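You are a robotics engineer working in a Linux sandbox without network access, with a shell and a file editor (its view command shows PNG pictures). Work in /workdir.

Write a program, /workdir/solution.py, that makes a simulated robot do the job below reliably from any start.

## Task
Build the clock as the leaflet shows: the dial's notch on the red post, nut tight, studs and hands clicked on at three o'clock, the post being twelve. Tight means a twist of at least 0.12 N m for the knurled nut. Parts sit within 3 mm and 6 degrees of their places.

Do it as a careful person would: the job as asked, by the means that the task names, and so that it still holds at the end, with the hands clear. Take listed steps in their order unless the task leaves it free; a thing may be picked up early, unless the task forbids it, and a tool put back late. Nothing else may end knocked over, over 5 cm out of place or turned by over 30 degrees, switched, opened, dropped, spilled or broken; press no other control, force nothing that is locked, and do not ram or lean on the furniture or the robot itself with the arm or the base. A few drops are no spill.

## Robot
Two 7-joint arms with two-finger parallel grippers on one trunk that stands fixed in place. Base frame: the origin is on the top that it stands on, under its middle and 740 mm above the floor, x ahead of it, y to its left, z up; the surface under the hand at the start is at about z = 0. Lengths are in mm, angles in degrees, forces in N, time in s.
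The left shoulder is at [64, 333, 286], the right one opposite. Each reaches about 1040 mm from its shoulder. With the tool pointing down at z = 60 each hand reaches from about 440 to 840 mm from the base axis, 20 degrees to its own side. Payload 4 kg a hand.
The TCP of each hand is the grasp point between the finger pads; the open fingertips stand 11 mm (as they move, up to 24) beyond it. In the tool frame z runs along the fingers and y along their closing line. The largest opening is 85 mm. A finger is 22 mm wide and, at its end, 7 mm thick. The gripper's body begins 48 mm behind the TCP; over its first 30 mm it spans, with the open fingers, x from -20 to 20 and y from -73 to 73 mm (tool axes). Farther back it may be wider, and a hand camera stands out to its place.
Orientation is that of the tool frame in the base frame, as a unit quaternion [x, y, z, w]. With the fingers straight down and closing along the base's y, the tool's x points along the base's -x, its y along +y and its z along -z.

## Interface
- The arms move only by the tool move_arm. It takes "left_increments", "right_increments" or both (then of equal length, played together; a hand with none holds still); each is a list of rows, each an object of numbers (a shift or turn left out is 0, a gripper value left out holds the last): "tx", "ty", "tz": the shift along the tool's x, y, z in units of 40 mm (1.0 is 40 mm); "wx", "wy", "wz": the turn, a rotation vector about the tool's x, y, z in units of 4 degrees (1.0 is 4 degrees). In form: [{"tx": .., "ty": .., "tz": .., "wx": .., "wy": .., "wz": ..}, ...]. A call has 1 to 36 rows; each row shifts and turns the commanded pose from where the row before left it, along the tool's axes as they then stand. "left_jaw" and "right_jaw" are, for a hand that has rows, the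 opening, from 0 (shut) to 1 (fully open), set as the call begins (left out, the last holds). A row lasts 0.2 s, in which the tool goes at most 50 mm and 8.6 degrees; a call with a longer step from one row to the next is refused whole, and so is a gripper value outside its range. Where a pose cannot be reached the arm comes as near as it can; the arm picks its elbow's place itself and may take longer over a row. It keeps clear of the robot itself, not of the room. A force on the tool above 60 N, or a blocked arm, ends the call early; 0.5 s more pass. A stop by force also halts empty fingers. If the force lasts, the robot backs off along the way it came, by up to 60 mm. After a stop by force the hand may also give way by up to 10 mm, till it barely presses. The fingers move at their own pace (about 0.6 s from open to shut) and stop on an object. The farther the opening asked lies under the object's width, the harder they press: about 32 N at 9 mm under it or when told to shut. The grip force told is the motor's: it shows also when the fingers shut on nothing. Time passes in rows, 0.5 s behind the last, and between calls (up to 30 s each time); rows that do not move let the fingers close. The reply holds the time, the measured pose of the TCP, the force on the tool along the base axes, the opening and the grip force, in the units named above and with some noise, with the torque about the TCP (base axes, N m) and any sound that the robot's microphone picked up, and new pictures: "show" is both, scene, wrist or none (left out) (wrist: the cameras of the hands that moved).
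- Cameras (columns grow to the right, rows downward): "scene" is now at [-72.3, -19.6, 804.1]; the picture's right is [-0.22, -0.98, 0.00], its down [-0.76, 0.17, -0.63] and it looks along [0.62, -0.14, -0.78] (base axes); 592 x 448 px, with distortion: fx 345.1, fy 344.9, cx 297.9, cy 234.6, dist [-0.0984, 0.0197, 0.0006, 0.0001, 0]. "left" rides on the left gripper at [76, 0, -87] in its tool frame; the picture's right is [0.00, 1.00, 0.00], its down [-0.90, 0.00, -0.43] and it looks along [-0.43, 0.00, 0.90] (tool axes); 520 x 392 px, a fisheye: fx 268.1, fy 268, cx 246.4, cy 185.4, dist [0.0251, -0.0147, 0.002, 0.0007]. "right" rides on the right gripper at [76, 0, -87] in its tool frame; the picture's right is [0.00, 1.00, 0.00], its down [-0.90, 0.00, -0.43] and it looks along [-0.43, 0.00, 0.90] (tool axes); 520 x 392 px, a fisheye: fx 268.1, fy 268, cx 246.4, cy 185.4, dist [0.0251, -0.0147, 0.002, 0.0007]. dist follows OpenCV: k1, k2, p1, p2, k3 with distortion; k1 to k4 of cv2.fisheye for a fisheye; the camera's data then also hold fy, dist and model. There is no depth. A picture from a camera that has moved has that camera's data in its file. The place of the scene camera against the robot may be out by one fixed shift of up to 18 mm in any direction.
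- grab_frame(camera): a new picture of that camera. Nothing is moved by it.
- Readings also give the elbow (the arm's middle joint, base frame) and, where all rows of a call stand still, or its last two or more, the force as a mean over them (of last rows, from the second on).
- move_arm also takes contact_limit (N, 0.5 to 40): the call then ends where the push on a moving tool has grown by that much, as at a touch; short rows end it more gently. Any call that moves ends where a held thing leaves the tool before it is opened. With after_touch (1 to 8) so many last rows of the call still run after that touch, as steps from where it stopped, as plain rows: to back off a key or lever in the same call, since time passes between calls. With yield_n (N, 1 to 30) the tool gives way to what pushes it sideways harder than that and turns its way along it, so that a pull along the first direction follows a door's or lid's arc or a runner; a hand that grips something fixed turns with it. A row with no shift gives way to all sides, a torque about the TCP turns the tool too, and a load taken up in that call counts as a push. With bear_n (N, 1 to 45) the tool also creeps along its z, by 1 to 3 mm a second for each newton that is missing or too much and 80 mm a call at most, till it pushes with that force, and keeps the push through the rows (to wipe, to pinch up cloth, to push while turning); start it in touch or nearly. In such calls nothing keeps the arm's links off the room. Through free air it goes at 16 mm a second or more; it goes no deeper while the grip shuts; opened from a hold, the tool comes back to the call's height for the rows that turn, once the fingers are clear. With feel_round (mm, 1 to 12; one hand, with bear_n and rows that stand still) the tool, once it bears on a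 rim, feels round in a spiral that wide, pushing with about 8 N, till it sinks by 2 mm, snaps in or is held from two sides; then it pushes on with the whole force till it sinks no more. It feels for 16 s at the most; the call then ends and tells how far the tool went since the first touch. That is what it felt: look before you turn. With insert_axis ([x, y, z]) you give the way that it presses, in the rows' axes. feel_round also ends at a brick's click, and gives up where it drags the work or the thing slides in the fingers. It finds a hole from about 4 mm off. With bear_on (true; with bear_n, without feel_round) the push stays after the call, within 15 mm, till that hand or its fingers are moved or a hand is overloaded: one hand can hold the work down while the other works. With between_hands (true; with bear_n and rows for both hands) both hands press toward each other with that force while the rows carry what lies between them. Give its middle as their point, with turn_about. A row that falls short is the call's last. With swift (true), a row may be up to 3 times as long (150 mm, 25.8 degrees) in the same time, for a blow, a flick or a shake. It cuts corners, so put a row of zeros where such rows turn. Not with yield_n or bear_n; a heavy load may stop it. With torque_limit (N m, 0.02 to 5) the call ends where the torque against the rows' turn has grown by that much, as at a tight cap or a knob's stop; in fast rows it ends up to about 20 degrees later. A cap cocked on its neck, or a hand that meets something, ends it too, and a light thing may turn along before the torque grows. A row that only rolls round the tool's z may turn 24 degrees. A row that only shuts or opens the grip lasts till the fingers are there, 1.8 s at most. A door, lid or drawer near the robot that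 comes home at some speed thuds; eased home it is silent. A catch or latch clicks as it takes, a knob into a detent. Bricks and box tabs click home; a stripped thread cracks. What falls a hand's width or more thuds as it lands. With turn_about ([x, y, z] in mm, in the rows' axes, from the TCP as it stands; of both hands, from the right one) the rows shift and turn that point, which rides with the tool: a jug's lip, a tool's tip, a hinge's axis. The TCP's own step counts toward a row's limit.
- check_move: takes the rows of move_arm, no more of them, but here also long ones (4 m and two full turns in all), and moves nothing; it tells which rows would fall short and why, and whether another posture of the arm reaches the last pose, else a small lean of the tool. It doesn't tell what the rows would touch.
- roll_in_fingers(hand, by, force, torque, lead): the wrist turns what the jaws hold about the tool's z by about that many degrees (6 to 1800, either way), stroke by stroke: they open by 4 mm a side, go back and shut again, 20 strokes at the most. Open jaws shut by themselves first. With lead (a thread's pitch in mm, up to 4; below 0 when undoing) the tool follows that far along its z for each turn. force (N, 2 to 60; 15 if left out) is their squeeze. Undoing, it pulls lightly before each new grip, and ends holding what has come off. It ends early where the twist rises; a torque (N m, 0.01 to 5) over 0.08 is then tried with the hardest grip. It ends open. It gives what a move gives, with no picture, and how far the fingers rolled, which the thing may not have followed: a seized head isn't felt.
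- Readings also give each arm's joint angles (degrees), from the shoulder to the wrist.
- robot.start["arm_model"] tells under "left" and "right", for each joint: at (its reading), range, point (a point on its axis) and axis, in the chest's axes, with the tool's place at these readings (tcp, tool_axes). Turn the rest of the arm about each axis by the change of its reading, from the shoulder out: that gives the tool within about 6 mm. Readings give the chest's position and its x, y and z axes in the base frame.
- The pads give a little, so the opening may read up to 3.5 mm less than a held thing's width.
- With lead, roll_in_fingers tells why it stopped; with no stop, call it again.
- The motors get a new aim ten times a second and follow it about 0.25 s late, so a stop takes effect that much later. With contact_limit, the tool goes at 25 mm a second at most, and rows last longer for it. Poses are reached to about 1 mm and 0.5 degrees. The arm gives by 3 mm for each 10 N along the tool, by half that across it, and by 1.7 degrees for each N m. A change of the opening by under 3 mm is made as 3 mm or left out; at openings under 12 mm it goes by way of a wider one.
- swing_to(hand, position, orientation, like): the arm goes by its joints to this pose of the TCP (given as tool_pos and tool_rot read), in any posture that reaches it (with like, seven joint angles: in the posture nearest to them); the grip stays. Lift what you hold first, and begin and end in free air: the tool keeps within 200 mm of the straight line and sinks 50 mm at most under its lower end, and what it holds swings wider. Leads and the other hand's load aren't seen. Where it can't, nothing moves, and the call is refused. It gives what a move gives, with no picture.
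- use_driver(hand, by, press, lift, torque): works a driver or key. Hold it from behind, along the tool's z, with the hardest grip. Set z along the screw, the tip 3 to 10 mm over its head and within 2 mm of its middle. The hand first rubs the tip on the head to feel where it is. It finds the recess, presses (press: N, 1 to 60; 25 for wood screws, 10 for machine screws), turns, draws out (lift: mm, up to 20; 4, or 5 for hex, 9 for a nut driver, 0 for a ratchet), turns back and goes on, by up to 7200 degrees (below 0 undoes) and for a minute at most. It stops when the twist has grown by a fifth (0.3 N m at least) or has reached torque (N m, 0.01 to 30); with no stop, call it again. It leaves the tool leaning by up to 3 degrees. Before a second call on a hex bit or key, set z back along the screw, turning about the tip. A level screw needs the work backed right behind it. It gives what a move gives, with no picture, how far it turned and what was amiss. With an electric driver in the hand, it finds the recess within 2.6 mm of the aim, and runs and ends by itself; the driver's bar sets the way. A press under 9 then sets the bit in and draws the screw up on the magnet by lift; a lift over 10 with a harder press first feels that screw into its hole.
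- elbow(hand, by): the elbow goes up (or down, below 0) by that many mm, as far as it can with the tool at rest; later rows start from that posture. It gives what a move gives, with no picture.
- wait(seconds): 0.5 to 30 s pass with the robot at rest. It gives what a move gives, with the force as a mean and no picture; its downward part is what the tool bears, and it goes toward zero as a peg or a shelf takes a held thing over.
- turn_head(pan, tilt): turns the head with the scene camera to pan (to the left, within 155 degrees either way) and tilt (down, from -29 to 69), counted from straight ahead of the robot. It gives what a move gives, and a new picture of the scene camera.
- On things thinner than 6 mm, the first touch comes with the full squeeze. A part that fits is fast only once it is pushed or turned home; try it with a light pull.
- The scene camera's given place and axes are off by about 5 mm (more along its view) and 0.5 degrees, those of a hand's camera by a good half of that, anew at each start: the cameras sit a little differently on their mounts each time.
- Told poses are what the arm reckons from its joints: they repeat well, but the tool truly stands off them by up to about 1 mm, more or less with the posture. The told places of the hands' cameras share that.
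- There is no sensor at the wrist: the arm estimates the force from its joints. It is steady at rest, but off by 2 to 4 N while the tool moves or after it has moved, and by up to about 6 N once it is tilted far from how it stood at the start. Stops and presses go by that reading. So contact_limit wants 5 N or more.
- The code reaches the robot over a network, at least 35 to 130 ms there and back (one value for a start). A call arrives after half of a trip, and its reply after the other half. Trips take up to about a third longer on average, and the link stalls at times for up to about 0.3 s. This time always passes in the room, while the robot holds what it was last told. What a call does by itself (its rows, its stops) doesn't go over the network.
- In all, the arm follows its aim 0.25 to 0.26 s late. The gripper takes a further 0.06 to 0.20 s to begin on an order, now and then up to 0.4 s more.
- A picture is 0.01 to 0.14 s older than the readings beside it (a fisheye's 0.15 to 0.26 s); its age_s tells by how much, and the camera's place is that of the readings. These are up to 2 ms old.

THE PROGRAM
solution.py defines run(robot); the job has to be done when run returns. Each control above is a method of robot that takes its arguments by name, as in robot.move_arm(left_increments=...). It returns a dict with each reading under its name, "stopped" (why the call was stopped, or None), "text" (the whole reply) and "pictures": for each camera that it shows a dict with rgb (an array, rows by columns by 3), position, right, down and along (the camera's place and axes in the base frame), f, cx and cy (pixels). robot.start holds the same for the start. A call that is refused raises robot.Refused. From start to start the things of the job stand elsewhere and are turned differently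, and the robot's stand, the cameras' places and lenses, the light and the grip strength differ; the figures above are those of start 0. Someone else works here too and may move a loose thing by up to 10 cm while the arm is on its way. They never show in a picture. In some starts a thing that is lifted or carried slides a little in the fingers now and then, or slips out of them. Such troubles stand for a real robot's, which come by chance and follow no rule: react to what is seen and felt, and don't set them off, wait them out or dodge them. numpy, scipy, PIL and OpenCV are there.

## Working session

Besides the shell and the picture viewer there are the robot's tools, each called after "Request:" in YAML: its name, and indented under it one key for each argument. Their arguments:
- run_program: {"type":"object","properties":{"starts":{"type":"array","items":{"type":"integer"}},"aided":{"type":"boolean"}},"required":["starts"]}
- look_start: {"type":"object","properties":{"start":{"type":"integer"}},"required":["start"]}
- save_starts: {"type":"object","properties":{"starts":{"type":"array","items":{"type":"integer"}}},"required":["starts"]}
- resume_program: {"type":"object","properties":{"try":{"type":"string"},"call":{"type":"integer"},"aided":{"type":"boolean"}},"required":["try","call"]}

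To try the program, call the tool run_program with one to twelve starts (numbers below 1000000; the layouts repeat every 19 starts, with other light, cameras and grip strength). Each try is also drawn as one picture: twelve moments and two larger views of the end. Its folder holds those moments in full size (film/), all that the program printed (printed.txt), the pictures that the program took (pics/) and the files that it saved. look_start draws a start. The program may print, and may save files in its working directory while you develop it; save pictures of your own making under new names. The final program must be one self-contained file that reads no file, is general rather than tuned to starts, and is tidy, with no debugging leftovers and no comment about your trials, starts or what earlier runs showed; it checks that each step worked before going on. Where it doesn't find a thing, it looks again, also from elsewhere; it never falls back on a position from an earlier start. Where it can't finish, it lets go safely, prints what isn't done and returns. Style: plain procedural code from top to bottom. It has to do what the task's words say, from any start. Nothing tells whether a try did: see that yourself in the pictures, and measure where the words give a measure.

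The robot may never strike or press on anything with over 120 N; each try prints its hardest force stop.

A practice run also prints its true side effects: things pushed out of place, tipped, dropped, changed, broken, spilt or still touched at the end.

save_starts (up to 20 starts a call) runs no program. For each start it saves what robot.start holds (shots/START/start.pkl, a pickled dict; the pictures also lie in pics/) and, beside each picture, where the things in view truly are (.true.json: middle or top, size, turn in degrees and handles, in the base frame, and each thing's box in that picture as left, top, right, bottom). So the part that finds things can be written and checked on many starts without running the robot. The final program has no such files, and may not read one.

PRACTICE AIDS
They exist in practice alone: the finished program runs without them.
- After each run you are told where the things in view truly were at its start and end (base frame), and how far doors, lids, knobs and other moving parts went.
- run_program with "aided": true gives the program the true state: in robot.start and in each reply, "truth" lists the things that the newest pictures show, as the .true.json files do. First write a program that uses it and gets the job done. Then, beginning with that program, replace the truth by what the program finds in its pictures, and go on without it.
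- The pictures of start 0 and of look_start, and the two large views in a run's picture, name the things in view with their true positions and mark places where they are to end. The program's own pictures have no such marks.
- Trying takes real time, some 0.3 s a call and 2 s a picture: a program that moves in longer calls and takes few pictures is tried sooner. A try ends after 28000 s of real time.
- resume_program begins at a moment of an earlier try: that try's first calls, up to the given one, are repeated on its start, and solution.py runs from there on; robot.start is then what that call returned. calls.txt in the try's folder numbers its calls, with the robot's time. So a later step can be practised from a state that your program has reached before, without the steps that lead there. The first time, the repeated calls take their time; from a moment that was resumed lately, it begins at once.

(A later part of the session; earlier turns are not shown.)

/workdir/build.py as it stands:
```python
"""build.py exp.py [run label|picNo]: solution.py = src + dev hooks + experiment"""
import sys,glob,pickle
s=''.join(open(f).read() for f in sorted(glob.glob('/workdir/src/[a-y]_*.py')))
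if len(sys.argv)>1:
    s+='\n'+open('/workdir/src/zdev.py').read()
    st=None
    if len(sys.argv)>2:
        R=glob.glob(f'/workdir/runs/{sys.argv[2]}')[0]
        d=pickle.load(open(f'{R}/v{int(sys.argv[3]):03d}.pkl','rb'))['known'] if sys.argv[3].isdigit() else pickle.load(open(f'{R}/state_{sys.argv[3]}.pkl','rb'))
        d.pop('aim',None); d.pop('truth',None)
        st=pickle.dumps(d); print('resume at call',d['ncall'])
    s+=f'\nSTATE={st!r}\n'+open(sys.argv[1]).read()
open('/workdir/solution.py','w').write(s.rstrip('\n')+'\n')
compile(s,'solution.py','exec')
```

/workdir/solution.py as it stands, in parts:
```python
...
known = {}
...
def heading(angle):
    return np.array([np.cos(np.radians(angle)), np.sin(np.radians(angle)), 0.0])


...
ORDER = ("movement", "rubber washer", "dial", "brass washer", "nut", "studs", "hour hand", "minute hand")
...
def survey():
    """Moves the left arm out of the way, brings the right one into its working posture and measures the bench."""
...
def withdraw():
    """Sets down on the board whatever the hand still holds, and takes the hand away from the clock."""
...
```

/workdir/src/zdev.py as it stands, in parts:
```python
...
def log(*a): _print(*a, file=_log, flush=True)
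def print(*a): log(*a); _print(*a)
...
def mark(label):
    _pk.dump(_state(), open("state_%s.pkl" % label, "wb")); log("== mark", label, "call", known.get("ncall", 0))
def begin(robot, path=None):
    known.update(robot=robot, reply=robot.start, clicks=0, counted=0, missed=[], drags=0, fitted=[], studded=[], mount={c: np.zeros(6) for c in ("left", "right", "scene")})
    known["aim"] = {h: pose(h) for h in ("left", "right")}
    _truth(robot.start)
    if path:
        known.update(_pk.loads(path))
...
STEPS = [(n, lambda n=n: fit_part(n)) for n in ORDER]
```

Request:
run_program:
  starts: [243,244,245,246,247,248,249,251,252,253,254,257]

```text
start 243: the program ran to its end; ended at 750 s after 409 calls; force stops 0; side effects: none; picture: runs/089_start243/film.png
truly, at the start (base frame, mm): clock jig middle [550.0, -377.0, 38.0], turned 44.0 degrees; clock movement middle [600.0, -150.0, 30.0], turned 116.0 degrees; rubber washer middle [522.0, -108.0, 17.0], turned 135.0 degrees; poured dial middle [773.0, -521.0, 39.0], turned 100.0 degrees; brass washer middle [486.0, -72.0, 17.0], turned 135.0 degrees; knurled nut middle [491.0, -259.0, 10.0], turned 66.0 degrees; hour stud middle [520.0, -166.0, 13.0], turned -153.0 degrees; hour stud middle [474.0, -121.0, 13.0], turned 58.0 degrees; hour stud middle [439.0, -167.0, 13.0], turned 31.0 degrees; hour stud middle [460.0, -59.0, 13.0], turned 149.0 degrees; hour hand middle [442.0, -244.0, 21.0], turned 135.0 degrees; minute hand middle [396.0, -277.0, 21.0], turned 45.0 degrees; leaflet middle [382.0, -505.0, 133.0], turned 132.0 degrees; clock work board middle [629.0, -346.0, 18.0], turned 135.0 degrees
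truly, at the end (base frame, mm): clock jig middle [550.0, -377.0, 38.0], turned 44.0 degrees; clock movement middle [553.0, -381.0, 60.0], turned -137.0 degrees; rubber washer middle [553.0, -382.0, 54.0], turned 12.0 degrees; poured dial middle [553.0, -382.0, 58.0], turned 43.0 degrees; brass washer middle [553.0, -382.0, 62.0], turned -1.0 degrees; knurled nut middle [553.0, -381.0, 66.0], turned 72.0 degrees; hour stud middle [603.0, -334.0, 62.0], turned 25.0 degrees; hour stud middle [506.0, -332.0, 62.0], turned -34.0 degrees; hour stud middle [503.0, -429.0, 62.0], turned 30.0 degrees; hour stud middle [600.0, -432.0, 62.0], turned -74.0 degrees; hour hand middle [564.0, -371.0, 74.0], turned 45.0 degrees; minute hand middle [537.0, -364.0, 81.0], turned 43.0 degrees; clock work board middle [630.0, -346.0, 18.0], turned 135.0 degrees; leaflet middle [382.0, -505.0, 133.0], turned 132.0 degrees
The clock is built.

start 244: the program ran to its end; ended at 766 s after 410 calls; force stops 0; side effects: none; picture: runs/089_start244/film.png
truly, at the start (base frame, mm): clock jig middle [645.0, -472.0, 38.0], turned 135.0 degrees; clock movement middle [629.0, -284.0, 30.0], turned -125.0 degrees; rubber washer middle [557.0, -214.0, 17.0], turned 135.0 degrees; poured dial middle [808.0, -627.0, 39.0], turned 100.0 degrees; brass washer middle [522.0, -178.0, 17.0], turned 135.0 degrees; knurled nut middle [568.0, -381.0, 10.0], turned -86.0 degrees; hour stud middle [479.0, -307.0, 13.0], turned 129.0 degrees; hour stud middle [438.0, -272.0, 13.0], turned -115.0 degrees; hour stud middle [477.0, -240.0, 19.0], turned -45.0 degrees; hour stud middle [361.0, -201.0, 7.0], turned 47.0 degrees; hour hand middle [477.0, -351.0, 21.0], turned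 135.0 degrees; minute hand middle [432.0, -383.0, 21.0], turned 45.0 degrees; leaflet middle [441.0, -664.0, 133.0], turned 127.0 degrees; clock work board middle [665.0, -452.0, 18.0], turned 135.0 degrees
truly, at the end (base frame, mm): clock jig middle [645.0, -473.0, 38.0], turned 135.0 degrees; clock movement middle [649.0, -469.0, 60.0], turned 45.0 degrees; rubber washer middle [648.0, -468.0, 54.0], turned 166.0 degrees; poured dial middle [649.0, -468.0, 58.0], turned 135.0 degrees; brass washer middle [648.0, -468.0, 62.0], turned -1.0 degrees; knurled nut middle [649.0, -469.0, 66.0], turned -73.0 degrees; hour stud middle [600.0, -517.0, 62.0], turned 143.0 degrees; hour stud middle [697.0, -518.0, 62.0], turned -15.0 degrees; hour stud middle [698.0, -420.0, 62.0], turned 135.0 degrees; hour stud middle [600.0, -420.0, 62.0], turned -55.0 degrees; hour hand middle [638.0, -458.0, 74.0], turned 135.0 degrees; minute hand middle [632.0, -486.0, 81.0], turned 136.0 degrees; clock work board middle [665.0, -452.0, 18.0], turned 135.0 degrees; leaflet middle [441.0, -664.0, 133.0], turned 127.0 degrees
The clock is built.

start 245: the program ran to its end; ended at 892 s after 511 calls; force stops 0; side effects: none; picture: runs/089_start245/film.png
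truly, at the start (base frame, mm): clock jig middle [603.0, -392.0, 38.0], turned 132.0 degrees; clock movement middle [619.0, -204.0, 30.0], turned -47.0 degrees; rubber washer middle [536.0, -111.0, 17.0], turned 135.0 degrees; poured dial middle [790.0, -523.0, 39.0], turned 100.0 degrees; brass washer middle [501.0, -76.0, 17.0], turned 135.0 degrees; knurled nut middle [526.0, -260.0, 10.0], turned -131.0 degrees; hour stud middle [461.0, -181.0, 13.0], turned 131.0 degrees; hour stud middle [406.0, -152.0, 13.0], turned -146.0 degrees; hour stud middle [462.0, -107.0, 13.0], turned -55.0 degrees; hour stud middle [419.0, -50.0, 13.0], turned 21.0 degrees; hour hand middle [458.0, -249.0, 21.0], turned 135.0 degrees; minute hand middle [412.0, -281.0, 21.0], turned 45.0 degrees; leaflet middle [407.0, -577.0, 133.0], turned 141.0 degrees; clock work board middle [646.0, -349.0, 18.0], turned 135.0 degrees
truly, at the end (base frame, mm): clock jig middle [604.0, -392.0, 38.0], turned 132.0 degrees; clock movement middle [607.0, -388.0, 60.0], turned 132.0 degrees; rubber washer middle [607.0, -388.0, 54.0], turned 7.0 degrees; poured dial middle [607.0, -388.0, 58.0], turned 132.0 degrees; brass washer middle [607.0, -388.0, 62.0], turned -5.0 degrees; knurled nut middle [607.0, -388.0, 66.0], turned -175.0 degrees; hour stud middle [561.0, -337.0, 62.0], turned 17.0 degrees; hour stud middle [653.0, -439.0, 62.0], turned -59.0 degrees; hour stud middle [556.0, -434.0, 62.0], turned -59.0 degrees; hour stud middle [658.0, -342.0, 62.0], turned -74.0 degrees; hour hand middle [598.0, -377.0, 74.0], turned 131.0 degrees; minute hand middle [589.0, -404.0, 81.0], turned 131.0 degrees; clock work board middle [646.0, -349.0, 18.0], turned 135.0 degrees; leaflet middle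 [407.0, -577.0, 133.0], turned 141.0 degrees
The clock is built.

start 246: the program ran to its end; ended at 851 s after 483 calls; force stops 0; side effects: none; picture: runs/089_start246/film.png
truly, at the start (base frame, mm): clock jig middle [722.0, -324.0, 38.0], turned -51.0 degrees; clock movement middle [395.0, -190.0, 30.0], turned 134.0 degrees; rubber washer middle [557.0, -143.0, 17.0], turned 135.0 degrees; poured dial middle [808.0, -557.0, 39.0], turned 100.0 degrees; brass washer middle [521.0, -108.0, 17.0], turned 135.0 degrees; knurled nut middle [561.0, -230.0, 10.0], turned -77.0 degrees; hour stud middle [520.0, -165.0, 13.0], turned 175.0 degrees; hour stud middle [537.0, -107.0, 13.0], turned -51.0 degrees; hour stud middle [504.0, -142.0, 13.0], turned 63.0 degrees; hour stud middle [400.0, -92.0, 7.0], turned 133.0 degrees; hour hand middle [477.0, -280.0, 21.0], turned 135.0 degrees; minute hand middle [432.0, -312.0, 21.0], turned 45.0 degrees; leaflet middle [493.0, -642.0, 133.0], turned 127.0 degrees; clock work board middle [665.0, -382.0, 18.0], turned 135.0 degrees
truly, at the end (base frame, mm): clock jig middle [723.0, -324.0, 38.0], turned -51.0 degrees; clock movement middle [717.0, -327.0, 60.0], turned 129.0 degrees; rubber washer middle [718.0, -327.0, 54.0], turned 8.0 degrees; poured dial middle [717.0, -327.0, 58.0], turned -52.0 degrees; brass washer middle [717.0, -327.0, 62.0], turned -8.0 degrees; knurled nut middle [717.0, -327.0, 66.0], turned -106.0 degrees; hour stud middle [771.0, -284.0, 62.0], turned 161.0 degrees; hour stud middle [760.0, -381.0, 62.0], turned 29.0 degrees; hour stud middle [663.0, -369.0, 62.0], turned 53.0 degrees; hour stud middle [674.0, -272.0, 62.0], turned 17.0 degrees;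 hour hand middle [726.0, -339.0, 74.0], turned -52.0 degrees; minute hand middle [736.0, -312.0, 81.0], turned -50.0 degrees; clock work board middle [665.0, -382.0, 18.0], turned 135.0 degrees; leaflet middle [493.0, -642.0, 133.0], turned 127.0 degrees
The clock is built.

start 247: the program ran to its end; ended at 774 s after 439 calls; force stops 0; side effects: none; picture: runs/089_start247/film.png
truly, at the start (base frame, mm): clock jig middle [583.0, -328.0, 38.0], turned 134.0 degrees; clock movement middle [527.0, -117.0, 30.0], turned -41.0 degrees; rubber washer middle [498.0, -69.0, 17.0], turned 134.0 degrees; poured dial middle [744.0, -485.0, 39.0], turned 99.0 degrees; brass washer middle [464.0, -33.0, 17.0], turned 134.0 degrees; knurled nut middle [523.0, -193.0, 10.0], turned 104.0 degrees; hour stud middle [431.0, -137.0, 13.0], turned -152.0 degrees; hour stud middle [543.0, -53.0, 13.0], turned 35.0 degrees; hour stud middle [491.0, -30.0, 13.0], turned 170.0 degrees; hour stud middle [474.0, 3.0, 13.0], turned 62.0 degrees; hour hand middle [417.0, -204.0, 21.0], turned 134.0 degrees; minute hand middle [371.0, -236.0, 21.0], turned 44.0 degrees; leaflet middle [471.0, -609.0, 133.0], turned 138.0 degrees; clock work board middle [603.0, -309.0, 18.0], turned 134.0 degrees
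truly, at the end (base frame, mm): clock jig middle [583.0, -328.0, 38.0], turned 134.0 degrees; clock movement middle [587.0, -324.0, 60.0], turned 134.0 degrees; rubber washer middle [587.0, -323.0, 54.0], turned 11.0 degrees; poured dial middle [587.0, -324.0, 58.0], turned 135.0 degrees; brass washer middle [587.0, -324.0, 62.0], turned -1.0 degrees; knurled nut middle [587.0, -324.0, 66.0], turned 50.0 degrees; hour stud middle [539.0, -275.0, 62.0], turned 120.0 degrees; hour stud middle [636.0, -373.0, 62.0], turned 125.0 degrees; hour stud middle [538.0, -372.0, 62.0], turned 169.0 degrees; hour stud middle [636.0, -275.0, 62.0], turned -125.0 degrees; hour hand middle [577.0, -314.0, 74.0], turned 135.0 degrees; minute hand middle [570.0, -341.0, 81.0], turned 135.0 degrees; clock work board middle [604.0, -309.0, 18.0], turned 134.0 degrees
The clock is built.

start 248: the program ran to its end; ended at 960 s after 527 calls; force stops 0; side effects: none; picture: runs/089_start248/film.png
truly, at the start (base frame, mm): clock jig middle [618.0, -343.0, 38.0], turned 137.0 degrees; clock movement middle [368.0, -83.0, 30.0], turned -152.0 degrees; rubber washer middle [522.0, -108.0, 17.0], turned 135.0 degrees; poured dial middle [773.0, -521.0, 39.0], turned 100.0 degrees; brass washer middle [486.0, -72.0, 17.0], turned 135.0 degrees; knurled nut middle [551.0, -241.0, 10.0], turned -134.0 degrees; hour stud middle [552.0, -92.0, 13.0], turned -133.0 degrees; hour stud middle [498.0, -137.0, 13.0], turned -16.0 degrees; hour stud middle [404.0, -145.0, 13.0], turned 29.0 degrees; hour stud middle [392.0, -8.0, 7.0], turned -125.0 degrees; hour hand middle [442.0, -244.0, 21.0], turned 135.0 degrees; minute hand middle [396.0, -277.0, 21.0],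 turned 45.0 degrees; leaflet middle [446.0, -555.0, 133.0], turned 135.0 degrees; clock work board middle [629.0, -346.0, 18.0], turned 135.0 degrees
truly, at the end (base frame, mm): clock jig middle [617.0, -343.0, 38.0], turned 137.0 degrees; clock movement middle [621.0, -338.0, 60.0], turned 47.0 degrees; rubber washer middle [621.0, -338.0, 54.0], turned 12.0 degrees; poured dial middle [621.0, -337.0, 58.0], turned 138.0 degrees; brass washer middle [621.0, -338.0, 62.0], turned -28.0 degrees; knurled nut middle [621.0, -338.0, 66.0], turned -119.0 degrees; hour stud middle [574.0, -389.0, 62.0], turned -124.0 degrees; hour stud middle [667.0, -286.0, 62.0], turned 63.0 degrees; hour stud middle [672.0, -384.0, 62.0], turned 125.0 degrees; hour stud middle [569.0, -291.0, 62.0], turned -53.0 degrees; hour hand middle [610.0, -329.0, 74.0], turned 139.0 degrees; minute hand middle [604.0, -356.0, 81.0], turned 137.0 degrees; clock work board middle [630.0, -346.0, 18.0], turned 135.0 degrees; leaflet middle [446.0, -555.0, 133.0], turned 135.0 degrees
The clock is built.

start 249: the program ran to its end; ended at 959 s after 544 calls; force stops 0; side effects: none; picture: runs/089_start249/film.png
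truly, at the start (base frame, mm): clock jig middle [591.0, -340.0, 38.0], turned 134.0 degrees; clock movement middle [660.0, -219.0, 30.0], turned 134.0 degrees; rubber washer middle [506.0, -80.0, 17.0], turned 134.0 degrees; poured dial middle [752.0, -496.0, 39.0], turned 99.0 degrees; brass washer middle [471.0, -44.0, 17.0], turned 134.0 degrees; knurled nut middle [501.0, -218.0, 10.0], turned -46.0 degrees; hour stud middle [540.0, -121.0, 13.0], turned 57.0 degrees; hour stud middle [446.0, -63.0, 13.0], turned -2.0 degrees; hour stud middle [476.0, -16.0, 13.0], turned 156.0 degrees; hour stud middle [364.0, -87.0, 13.0], turned -26.0 degrees; hour hand middle [425.0, -216.0, 21.0], turned 134.0 degrees; minute hand middle [379.0, -247.0, 21.0], turned 44.0 degrees; leaflet middle [472.0, -616.0, 133.0], turned 141.0 degrees; clock work board middle [611.0, -320.0, 18.0], turned 134.0 degrees
truly, at the end (base frame, mm): clock jig middle [591.0, -340.0, 38.0], turned 134.0 degrees; clock movement middle [595.0, -335.0, 60.0], turned -46.0 degrees; rubber washer middle [595.0, -334.0, 54.0], turned 17.0 degrees; poured dial middle [594.0, -334.0, 58.0], turned 135.0 degrees; brass washer middle [594.0, -334.0, 62.0], turned -47.0 degrees; knurled nut middle [595.0, -335.0, 66.0], turned -85.0 degrees; hour stud middle [545.0, -286.0, 62.0], turned -32.0 degrees; hour stud middle [643.0, -286.0, 62.0], turned 169.0 degrees; hour stud middle [545.0, -383.0, 62.0], turned 34.0 degrees; hour stud middle [643.0, -384.0, 62.0], turned 56.0 degrees; hour hand middle [584.0, -325.0, 74.0], turned 136.0 degrees; minute hand middle [577.0, -351.0, 81.0], turned 134.0 degrees; clock work board middle [611.0, -320.0, 18.0], turned 134.0 degrees
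The clock is built.

start 251: the program ran to its end; ended at 908 s after 533 calls; force stops 0; side effects: none; picture: runs/089_start251/film.png
truly, at the start (base frame, mm): clock jig middle [645.0, -473.0, 38.0], turned 135.0 degrees; clock movement middle [680.0, -310.0, 30.0], turned 43.0 degrees; rubber washer middle [557.0, -214.0, 17.0], turned 135.0 degrees; poured dial middle [808.0, -627.0, 39.0], turned 100.0 degrees; brass washer middle [521.0, -179.0, 17.0], turned 135.0 degrees; knurled nut middle [602.0, -361.0, 10.0], turned -148.0 degrees; hour stud middle [578.0, -267.0, 13.0], turned 80.0 degrees; hour stud middle [539.0, -174.0, 13.0], turned 161.0 degrees; hour stud middle [509.0, -224.0, 13.0], turned -88.0 degrees; hour stud middle [474.0, -177.0, 13.0], turned -171.0 degrees; hour hand middle [477.0, -351.0, 21.0], turned 135.0 degrees; minute hand middle [432.0, -383.0, 21.0], turned 45.0 degrees; leaflet middle [424.0, -640.0, 133.0], turned 140.0 degrees; clock work board middle [665.0, -453.0, 18.0], turned 135.0 degrees
truly, at the end (base frame, mm): clock jig middle [645.0, -473.0, 38.0], turned 135.0 degrees; clock movement middle [648.0, -469.0, 60.0], turned -135.0 degrees; rubber washer middle [648.0, -469.0, 54.0], turned 171.0 degrees; poured dial middle [649.0, -469.0, 58.0], turned 135.0 degrees; brass washer middle [648.0, -469.0, 62.0], turned 0.0 degrees; knurled nut middle [648.0, -469.0, 66.0], turned 83.0 degrees; hour stud middle [698.0, -518.0, 62.0], turned 180.0 degrees; hour stud middle [600.0, -420.0, 62.0], turned 80.0 degrees; hour stud middle [600.0, -518.0, 62.0], turned -36.0 degrees; hour stud middle [697.0, -420.0, 62.0], turned -2.0 degrees; hour hand middle [638.0, -458.0, 74.0], turned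 134.0 degrees; minute hand middle [631.0, -486.0, 81.0], turned 135.0 degrees; clock work board middle [665.0, -453.0, 18.0], turned 135.0 degrees; leaflet middle [424.0, -640.0, 133.0], turned 140.0 degrees
The clock is built.

start 252: the program ran to its end; ended at 783 s after 450 calls; force stops 0; side effects: none; picture: runs/089_start252/film.png
truly, at the start (base frame, mm): clock jig middle [653.0, -436.0, 38.0], turned -129.0 degrees; clock movement middle [719.0, -251.0, 30.0], turned 122.0 degrees; rubber washer middle [592.0, -178.0, 17.0], turned 135.0 degrees; poured dial middle [843.0, -592.0, 39.0], turned 100.0 degrees; brass washer middle [557.0, -143.0, 17.0], turned 135.0 degrees; knurled nut middle [614.0, -288.0, 10.0], turned -87.0 degrees; hour stud middle [511.0, -259.0, 13.0], turned 140.0 degrees; hour stud middle [486.0, -225.0, 13.0], turned -39.0 degrees; hour stud middle [527.0, -118.0, 13.0], turned 17.0 degrees; hour hand middle [513.0, -315.0, 21.0], turned 135.0 degrees; minute hand middle [467.0, -347.0, 21.0], turned 45.0 degrees; leaflet middle [514.0, -680.0, 133.0], turned 138.0 degrees
truly, at the end (base frame, mm): clock jig middle [654.0, -436.0, 38.0], turned -129.0 degrees; clock movement middle [648.0, -432.0, 60.0], turned 51.0 degrees; rubber washer middle [648.0, -431.0, 54.0], turned 19.0 degrees; poured dial middle [647.0, -432.0, 58.0], turned -128.0 degrees; brass washer middle [648.0, -432.0, 62.0], turned -15.0 degrees; knurled nut middle [648.0, -432.0, 66.0], turned -133.0 degrees; hour stud middle [690.0, -378.0, 62.0], turned -24.0 degrees; hour stud middle [702.0, -475.0, 62.0], turned -156.0 degrees; hour stud middle [605.0, -486.0, 62.0], turned -31.0 degrees; hour stud middle [593.0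, -389.0, 62.0], turned -16.0 degrees; hour hand middle [639.0, -443.0, 74.0], turned -128.0 degrees; minute hand middle [667.0, -447.0, 81.0], turned -128.0 degrees; clock work board middle [700.0, -417.0, 18.0], turned 135.0 degrees; leaflet middle [514.0, -680.0, 133.0], turned 138.0 degrees
The clock is built.

start 253: the program ran to its end; ended at 889 s after 487 calls; force stops 0; side effects: none; picture: runs/089_start253/film.png
truly, at the start (base frame, mm): clock jig middle [639.0, -385.0, 38.0], turned 135.0 degrees; clock movement middle [621.0, -164.0, 30.0], turned -171.0 degrees; rubber washer middle [549.0, -127.0, 17.0], turned 135.0 degrees; poured dial middle [803.0, -538.0, 39.0], turned 100.0 degrees; brass washer middle [513.0, -92.0, 17.0], turned 135.0 degrees; knurled nut middle [522.0, -245.0, 10.0], turned -86.0 degrees; hour stud middle [535.0, -188.0, 13.0], turned 91.0 degrees; hour stud middle [424.0, -190.0, 13.0], turned -129.0 degrees; hour stud middle [520.0, -153.0, 13.0], turned 124.0 degrees; hour stud middle [398.0, -114.0, 13.0], turned -101.0 degrees; hour hand middle [470.0, -264.0, 21.0], turned 135.0 degrees; minute hand middle [425.0, -297.0, 21.0], turned 45.0 degrees; leaflet middle [399.0, -553.0, 133.0], turned 135.0 degrees; clock work board middle [658.0, -365.0, 18.0], turned 135.0 degrees
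truly, at the end (base frame, mm): clock jig middle [639.0, -385.0, 38.0], turned 135.0 degrees; clock movement middle [643.0, -381.0, 60.0], turned 45.0 degrees; rubber washer middle [643.0, -382.0, 54.0], turned 17.0 degrees; poured dial middle [643.0, -382.0, 58.0], turned 135.0 degrees; brass washer middle [643.0, -381.0, 62.0], turned -4.0 degrees; knurled nut middle [643.0, -381.0, 66.0], turned -149.0 degrees; hour stud middle [692.0, -333.0, 62.0], turned -90.0 degrees; hour stud middle [594.0, -333.0, 62.0], turned 143.0 degrees; hour stud middle [595.0, -431.0, 62.0], turned 107.0 degrees; hour stud middle [692.0, -430.0, 62.0], turned -18.0 degrees; hour hand middle [633.0, -371.0, 74.0], turned 135.0 degrees; minute hand middle [625.0, -397.0, 81.0], turned 132.0 degrees; clock work board middle [659.0, -365.0, 18.0], turned 135.0 degrees; leaflet middle [399.0, -553.0, 133.0], turned 135.0 degrees
The clock is built.

start 254: the simulator could not run this start; take another

start 257: the program ran to its end; ended at 860 s after 485 calls; force stops 0; side effects: none; picture: runs/089_start257/film.png
truly, at the start (base frame, mm): clock jig middle [604.0, -354.0, 38.0], turned 135.0 degrees; clock movement middle [336.0, -86.0, 30.0], turned 33.0 degrees; rubber washer middle [515.0, -96.0, 17.0], turned 135.0 degrees; poured dial middle [768.0, -508.0, 39.0], turned 100.0 degrees; brass washer middle [480.0, -61.0, 17.0], turned 135.0 degrees; knurled nut middle [520.0, -280.0, 10.0], turned 27.0 degrees; hour stud middle [505.0, -135.0, 13.0], turned -108.0 degrees; hour stud middle [421.0, -164.0, 13.0], turned -153.0 degrees; hour stud middle [497.0, -60.0, 13.0], turned -43.0 degrees; hour stud middle [453.0, -75.0, 13.0], turned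 38.0 degrees; hour hand middle [437.0, -233.0, 21.0], turned 135.0 degrees; minute hand middle [391.0, -265.0, 21.0], turned 45.0 degrees; leaflet middle [375.0, -531.0, 133.0], turned 131.0 degrees; clock work board middle [624.0, -334.0, 18.0], turned 135.0 degrees
truly, at the end (base frame, mm): clock jig middle [605.0, -354.0, 38.0], turned 135.0 degrees; clock movement middle [608.0, -350.0, 60.0], turned 45.0 degrees; rubber washer middle [608.0, -349.0, 54.0], turned 24.0 degrees; poured dial middle [608.0, -350.0, 58.0], turned 135.0 degrees; brass washer middle [608.0, -350.0, 62.0], turned 0.0 degrees; knurled nut middle [608.0, -350.0, 66.0], turned -129.0 degrees; hour stud middle [560.0, -399.0, 62.0], turned -104.0 degrees; hour stud middle [657.0, -398.0, 62.0], turned -59.0 degrees; hour stud middle [657.0, -301.0, 62.0], turned 138.0 degrees; hour stud middle [559.0, -301.0, 62.0], turned -58.0 degrees; hour hand middle [598.0, -340.0, 74.0], turned 135.0 degrees; minute hand middle [591.0, -367.0, 81.0], turned 134.0 degrees; clock work board middle [625.0, -334.0, 18.0], turned 135.0 degrees; leaflet middle [375.0, -531.0, 133.0], turned 131.0 degrees
The clock is built.
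```

View /workdir/runs/089_start246/film.png

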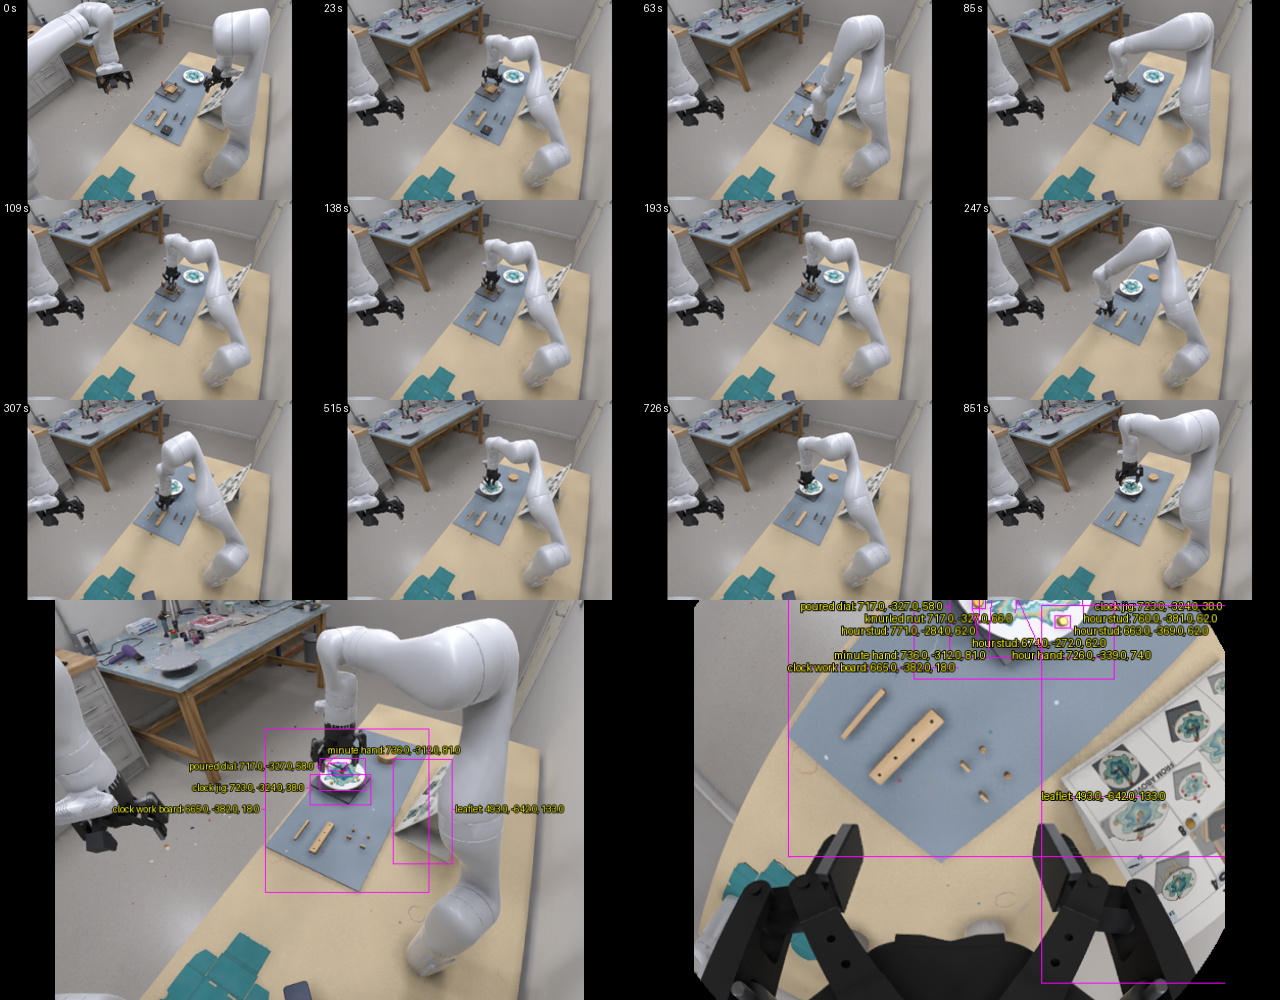

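```bash
cd /workdir; sed -n 40,150p src/c_jig.py; sed -n 222,290p src/a_core.py
```

```text
        view, board = look_out(*lookout), known["board"]
        rack, _ = match(view, woodiness(view), to_base(board, [*RACK[:2], 0]), RACK[4], 70, 2,
                        rimmed(10, strip(-64, 64, 11)), 80, board[3] + np.arange(-8, 9, 2))[0]
        rack, share = fit_place([view], red_light, box(*RACK[2:4], 0), rack, [5, 5, 0, 3], (5, 4, 3, 2, 1.5))
        log("rack", rack, share)
        if share > 0.55:
            known["board"] = np.r_[to_base(rack, [-RACK[0], -RACK[1], -RACK[4]]), rack[3]]
            return
    raise Trouble("the stud rack is not in sight")


def find_jig():
    """Finds the jig from above the board, then measures it and the mount of the hand camera from four sides."""
    yaw = known["board"][3] - 90
    for u in (100, 20, 200):
        travel(to_base(known["board"], [u, 0, 310]), yaw, jaw=85)
        view = look()
        nest = rimmed(19, strip(-35, 35, 35))
        place, _ = match(view, woodiness(view), known["board"], 43, 330, 3, nest, 78, range(0, 90, 5))[0]
        views = []
        for way, z in ((0, 150), (90, 110), (180, 100), (270, 130)):
            travel(at(place, z) + heading(yaw + way) * (54 - 0.4 * z), yaw + way)
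            views.append(dict(look(), index=len(views)))
        jig, mount, share = calibrate(views, np.r_[place[:2], 0, place[3]])
        log("jig", jig, mount, share)
        if share > 0.7:
            known["mount"]["right"] = mount
            known["jig"], known["rim"] = np.r_[jig[:3], twelve_way(views, jig)], JIG_RIM
            return
    raise Trouble("the jig is not in sight")


def calibrate(views, jig):
    """The jig's place and the camera's mount that fit these views; each view may be a little off as well."""
    def drawing(view, values):
        mount = values[4:10] + np.r_[values[10:].reshape(-1, 3)[view["index"]], 0, 0, 0]
        return draw(dict(view, mount=mount), outline, values[:4])

    count, outline = 3 * len(views), box(36.8, 36.8, 43, 23)
    values, _ = fit(views, warmth, drawing, np.r_[jig, np.zeros(6 + count)],
                    [20, 20, 0, 10, 6, 6, 6, 0, 0, 0] + [0] * count, (18, 10, 6), 0.05)
    outline = JIG_RIM
    values, share = fit(views, red_light, drawing, values,
                        [20, 20, 0, 10, 6, 6, 6, 0.5, 0.5, 0.5] + [0.4] * count, (5, 4, 3, 2, 1.5, 1.5))
    return values[:4], values[4:10], share


def twelve_way(views, jig):
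    """The direction from the jig's middle to its red post."""
    ways = jig[3] + np.arange(4) * 90
    points = np.array([at(jig, 62) + RED_POST_RADIUS * heading(way) for way in ways])
    reds = sum(sample(redness(view), project(view, points)) for view in views)
    return wrap(ways[np.argmax(reds)])


def dial_outline(z=0.0):
    """The dial's rim, its holes and the studs that are in them."""
    holes = [ring(-3.75, z + 6, 0, HOLE_RADIUS * heading(way)[:2], 10) for way in (90, 180, 270) if way not in known["studded"]]
    studs = [ring(-5.9, z + 6, -7.6, HOLE_RADIUS * heading(way)[:2], 16) for way in known["studded"]]
    return np.vstack([ring(84.7, z + 6, 6, count=72)[2:-1]] + holes + studs)


def landmark():
    """What the jig is measured by: its dial once that is on, before that its wooden rim and its posts."""
    return (brightness, dial_outline(SEAT["dial"])) if "dial" in known["fitted"] else (red_light, known["rim"])


def track_jig(view):
    """Measures the jig anew. False where it isn't where it was."""
    jig, share = fit_place([view], *landmark(), known["jig"], [3, 3, 0, 3], (7, 4, 3, 2, 1.5))
    log("  track", jig - known["jig"], share)
    if share > 0.4:
        known["jig"] = jig
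    return share > 0.4


def find_jig_again(lean=0.0):
    """Looks for the jig round the place that it was moved from, whatever the hand holds."""
    def posts(x, y):
        return np.min([np.hypot(x - post[0], y - post[1]) for post in POSTS], 0) - 7

    old, with_dial = known["jig"], "dial" in known["fitted"]
    pattern, z = (rimmed(9, disc(DIAL_RADIUS, 70)), 61) if with_dial else (rimmed(6, posts), 55)
    for roll in (180, 110, 250):
        yaw = bearing(old) + roll
        travel(at(old, 260) + 45 * heading(yaw), yaw, lean)
        view = look()
        place, _ = match(view, landmark()[0](view), old, z, 140, 2, pattern, 95, old[3] + np.arange(-45, 45, 3))[0]
        twelve = notch_way(view, at(place, SEAT["dial"])) if with_dial else twelve_way([view], place)
        known["jig"] = np.r_[place[:2], 0, twelve]
        if track_jig(view):
            return
        known["jig"] = old
    raise Trouble("the jig has gone out of sight")


def sight_jig():
    """Goes over the jig and measures it. False where it had been moved."""
    for attempt in range(3):
        travel(at(known["jig"], 120), bearing(known["jig"]) + 180, height=120, jaw=26)
        if track_jig(look()):
            return attempt == 0
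        find_jig_again()
    raise Trouble("the jig doesn't stay in its place")


    move(at(pose()[0], 370))
    upright, ahead = pose()[1], [580, -330, 380]
    for lean in (-52, -62, -42, -52):
        if swing_to([500, -330, 380], downward(180)):
            return
        move(ahead, turn([0, lean, 0]) @ upright)
        swing_to(ahead, downward(180, lean))
    raise Trouble("the arm finds no way into its working posture")


def straight_down():
    """The downward direction in the tool's axes."""
    return (-UP @ pose()[1]).tolist()


def travel(position, yaw, lean=0.0, height=TRAVEL_Z, **options):
    """Takes the tool over everything to a new pose, rolling the way that the wrist allows. False where it falls short.

    A tool that leans far is righted before it rolls, so that the wrist doesn't flip over."""
    forearm_roll, wrist_bend = known["reply"]["right_joint angles"][4:6]
    if (abs(forearm_roll) > 110 or wrist_bend < -20) and pose()[1][2, 2] < -0.8:
        take_posture()
    start, rotation = known["aim"]["right"]
    rolls = roll_now(), roll_of(yaw, position)
    leans = np.array([np.degrees(np.arctan2(rotation[:, 2] @ heading(yaw_of(rotation)), -rotation[2, 2])), lean])
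    if np.any(leans > -50):
        leans[leans < -50] = 0.0
    a, b = at(start, max(start[2], height)), at(position, max(position[2], height))
    poses = [(a, rotation)] if a[2] > start[2] + 1 else []
    parts = int(max(abs(rolls[1] - rolls[0]) / 30, apart(a, b) / 170)) + 1
    for part in np.arange(int(rotation[2, 2] < -0.65), parts + 1) / parts:
        point = a + (b - a) * part
        poses.append((point, downward(bearing(point) + np.interp(part, [0, 1], rolls), np.interp(part, [0, 1], leans))))
    if leans[1] != lean:
        poses.append((b, downward(yaw, lean)))
    if b[2] > position[2]:
        poses.append((np.array(position, float), downward(yaw, lean)))
    return arrive(poses, **options)


def arrive(poses, still=2, **options):
    """Follows the poses and tells whether the tool got to the last of them."""
    stopped = follow("right", poses, still=still, **options)["stopped"]
    position, rotation = known["aim"]["right"] = pose()
    goal, goal_rotation = poses[-1]
    return not stopped and np.linalg.norm(position - goal) < 6 and np.linalg.norm(turn_vector(rotation.T @ goal_rotation)) < 3


# ---------------------------------------------------------------- the cameras

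def view_of(picture, camera):
    axes = np.array([picture["right"], picture["down"], picture["along"]], float).T
    view = dict(picture, camera=camera, axes=Rotation.from_matrix(axes).as_matrix())
    view["image"] = cv2.GaussianBlur(np.asarray(picture["rgb"], np.float32), (0, 0), 0.6)
    view["free"] = np.ones(view["image"].shape[:2], np.uint8)
    if camera != "scene":
        view["tool"], view["gap"] = pose(camera), gap(camera)
        mask_gripper(view)
    return view


def look(camera="right"):
    return view_of(known["robot"].grab_frame(camera=camera)["pictures"][camera], camera)


def camera_pose(view):
    """The told pose of the camera, corrected by what was measured of its mount."""
    mount = view["mount"] if "mount" in view else known["mount"][view["camera"]]
    return view["position"] + view["axes"] @ mount[:3], view["axes"] @ turn(mount[3:])
```

```bash
cd /workdir; cat > moved.py <<'EOF'
RNG=np.random.RandomState()
def run(robot):
    begin(robot,STATE)
    RNG.seed(int(abs(robot.start['right_tool_pos'][0]*10)))
    when=[RNG.choice(ORDER[:3]), RNG.choice(ORDER[3:])]
    import traceback
    try:
        survey(); mark('survey')
        for name, step in STEPS:
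            if name in when:
                d=np.r_[RNG.uniform(25,100)*heading(RNG.uniform(0,360)),RNG.uniform(-20,20)]
                log('MOVED',name,d); known['jig']=known['jig']+d
            step(); known["fitted"].append(name); mark(name.replace(' ','_'))
        print('all done')
    except (Trouble, robot.Refused) as trouble:
        print("Stopped:", trouble, known['fitted'])
    except Exception:
        print(traceback.format_exc()[-900:])
    try: withdraw()
    except Trouble as t: print(t)
EOF
python build.py moved.py; python -m py_compile solution.py
```

```text
(no output)
```

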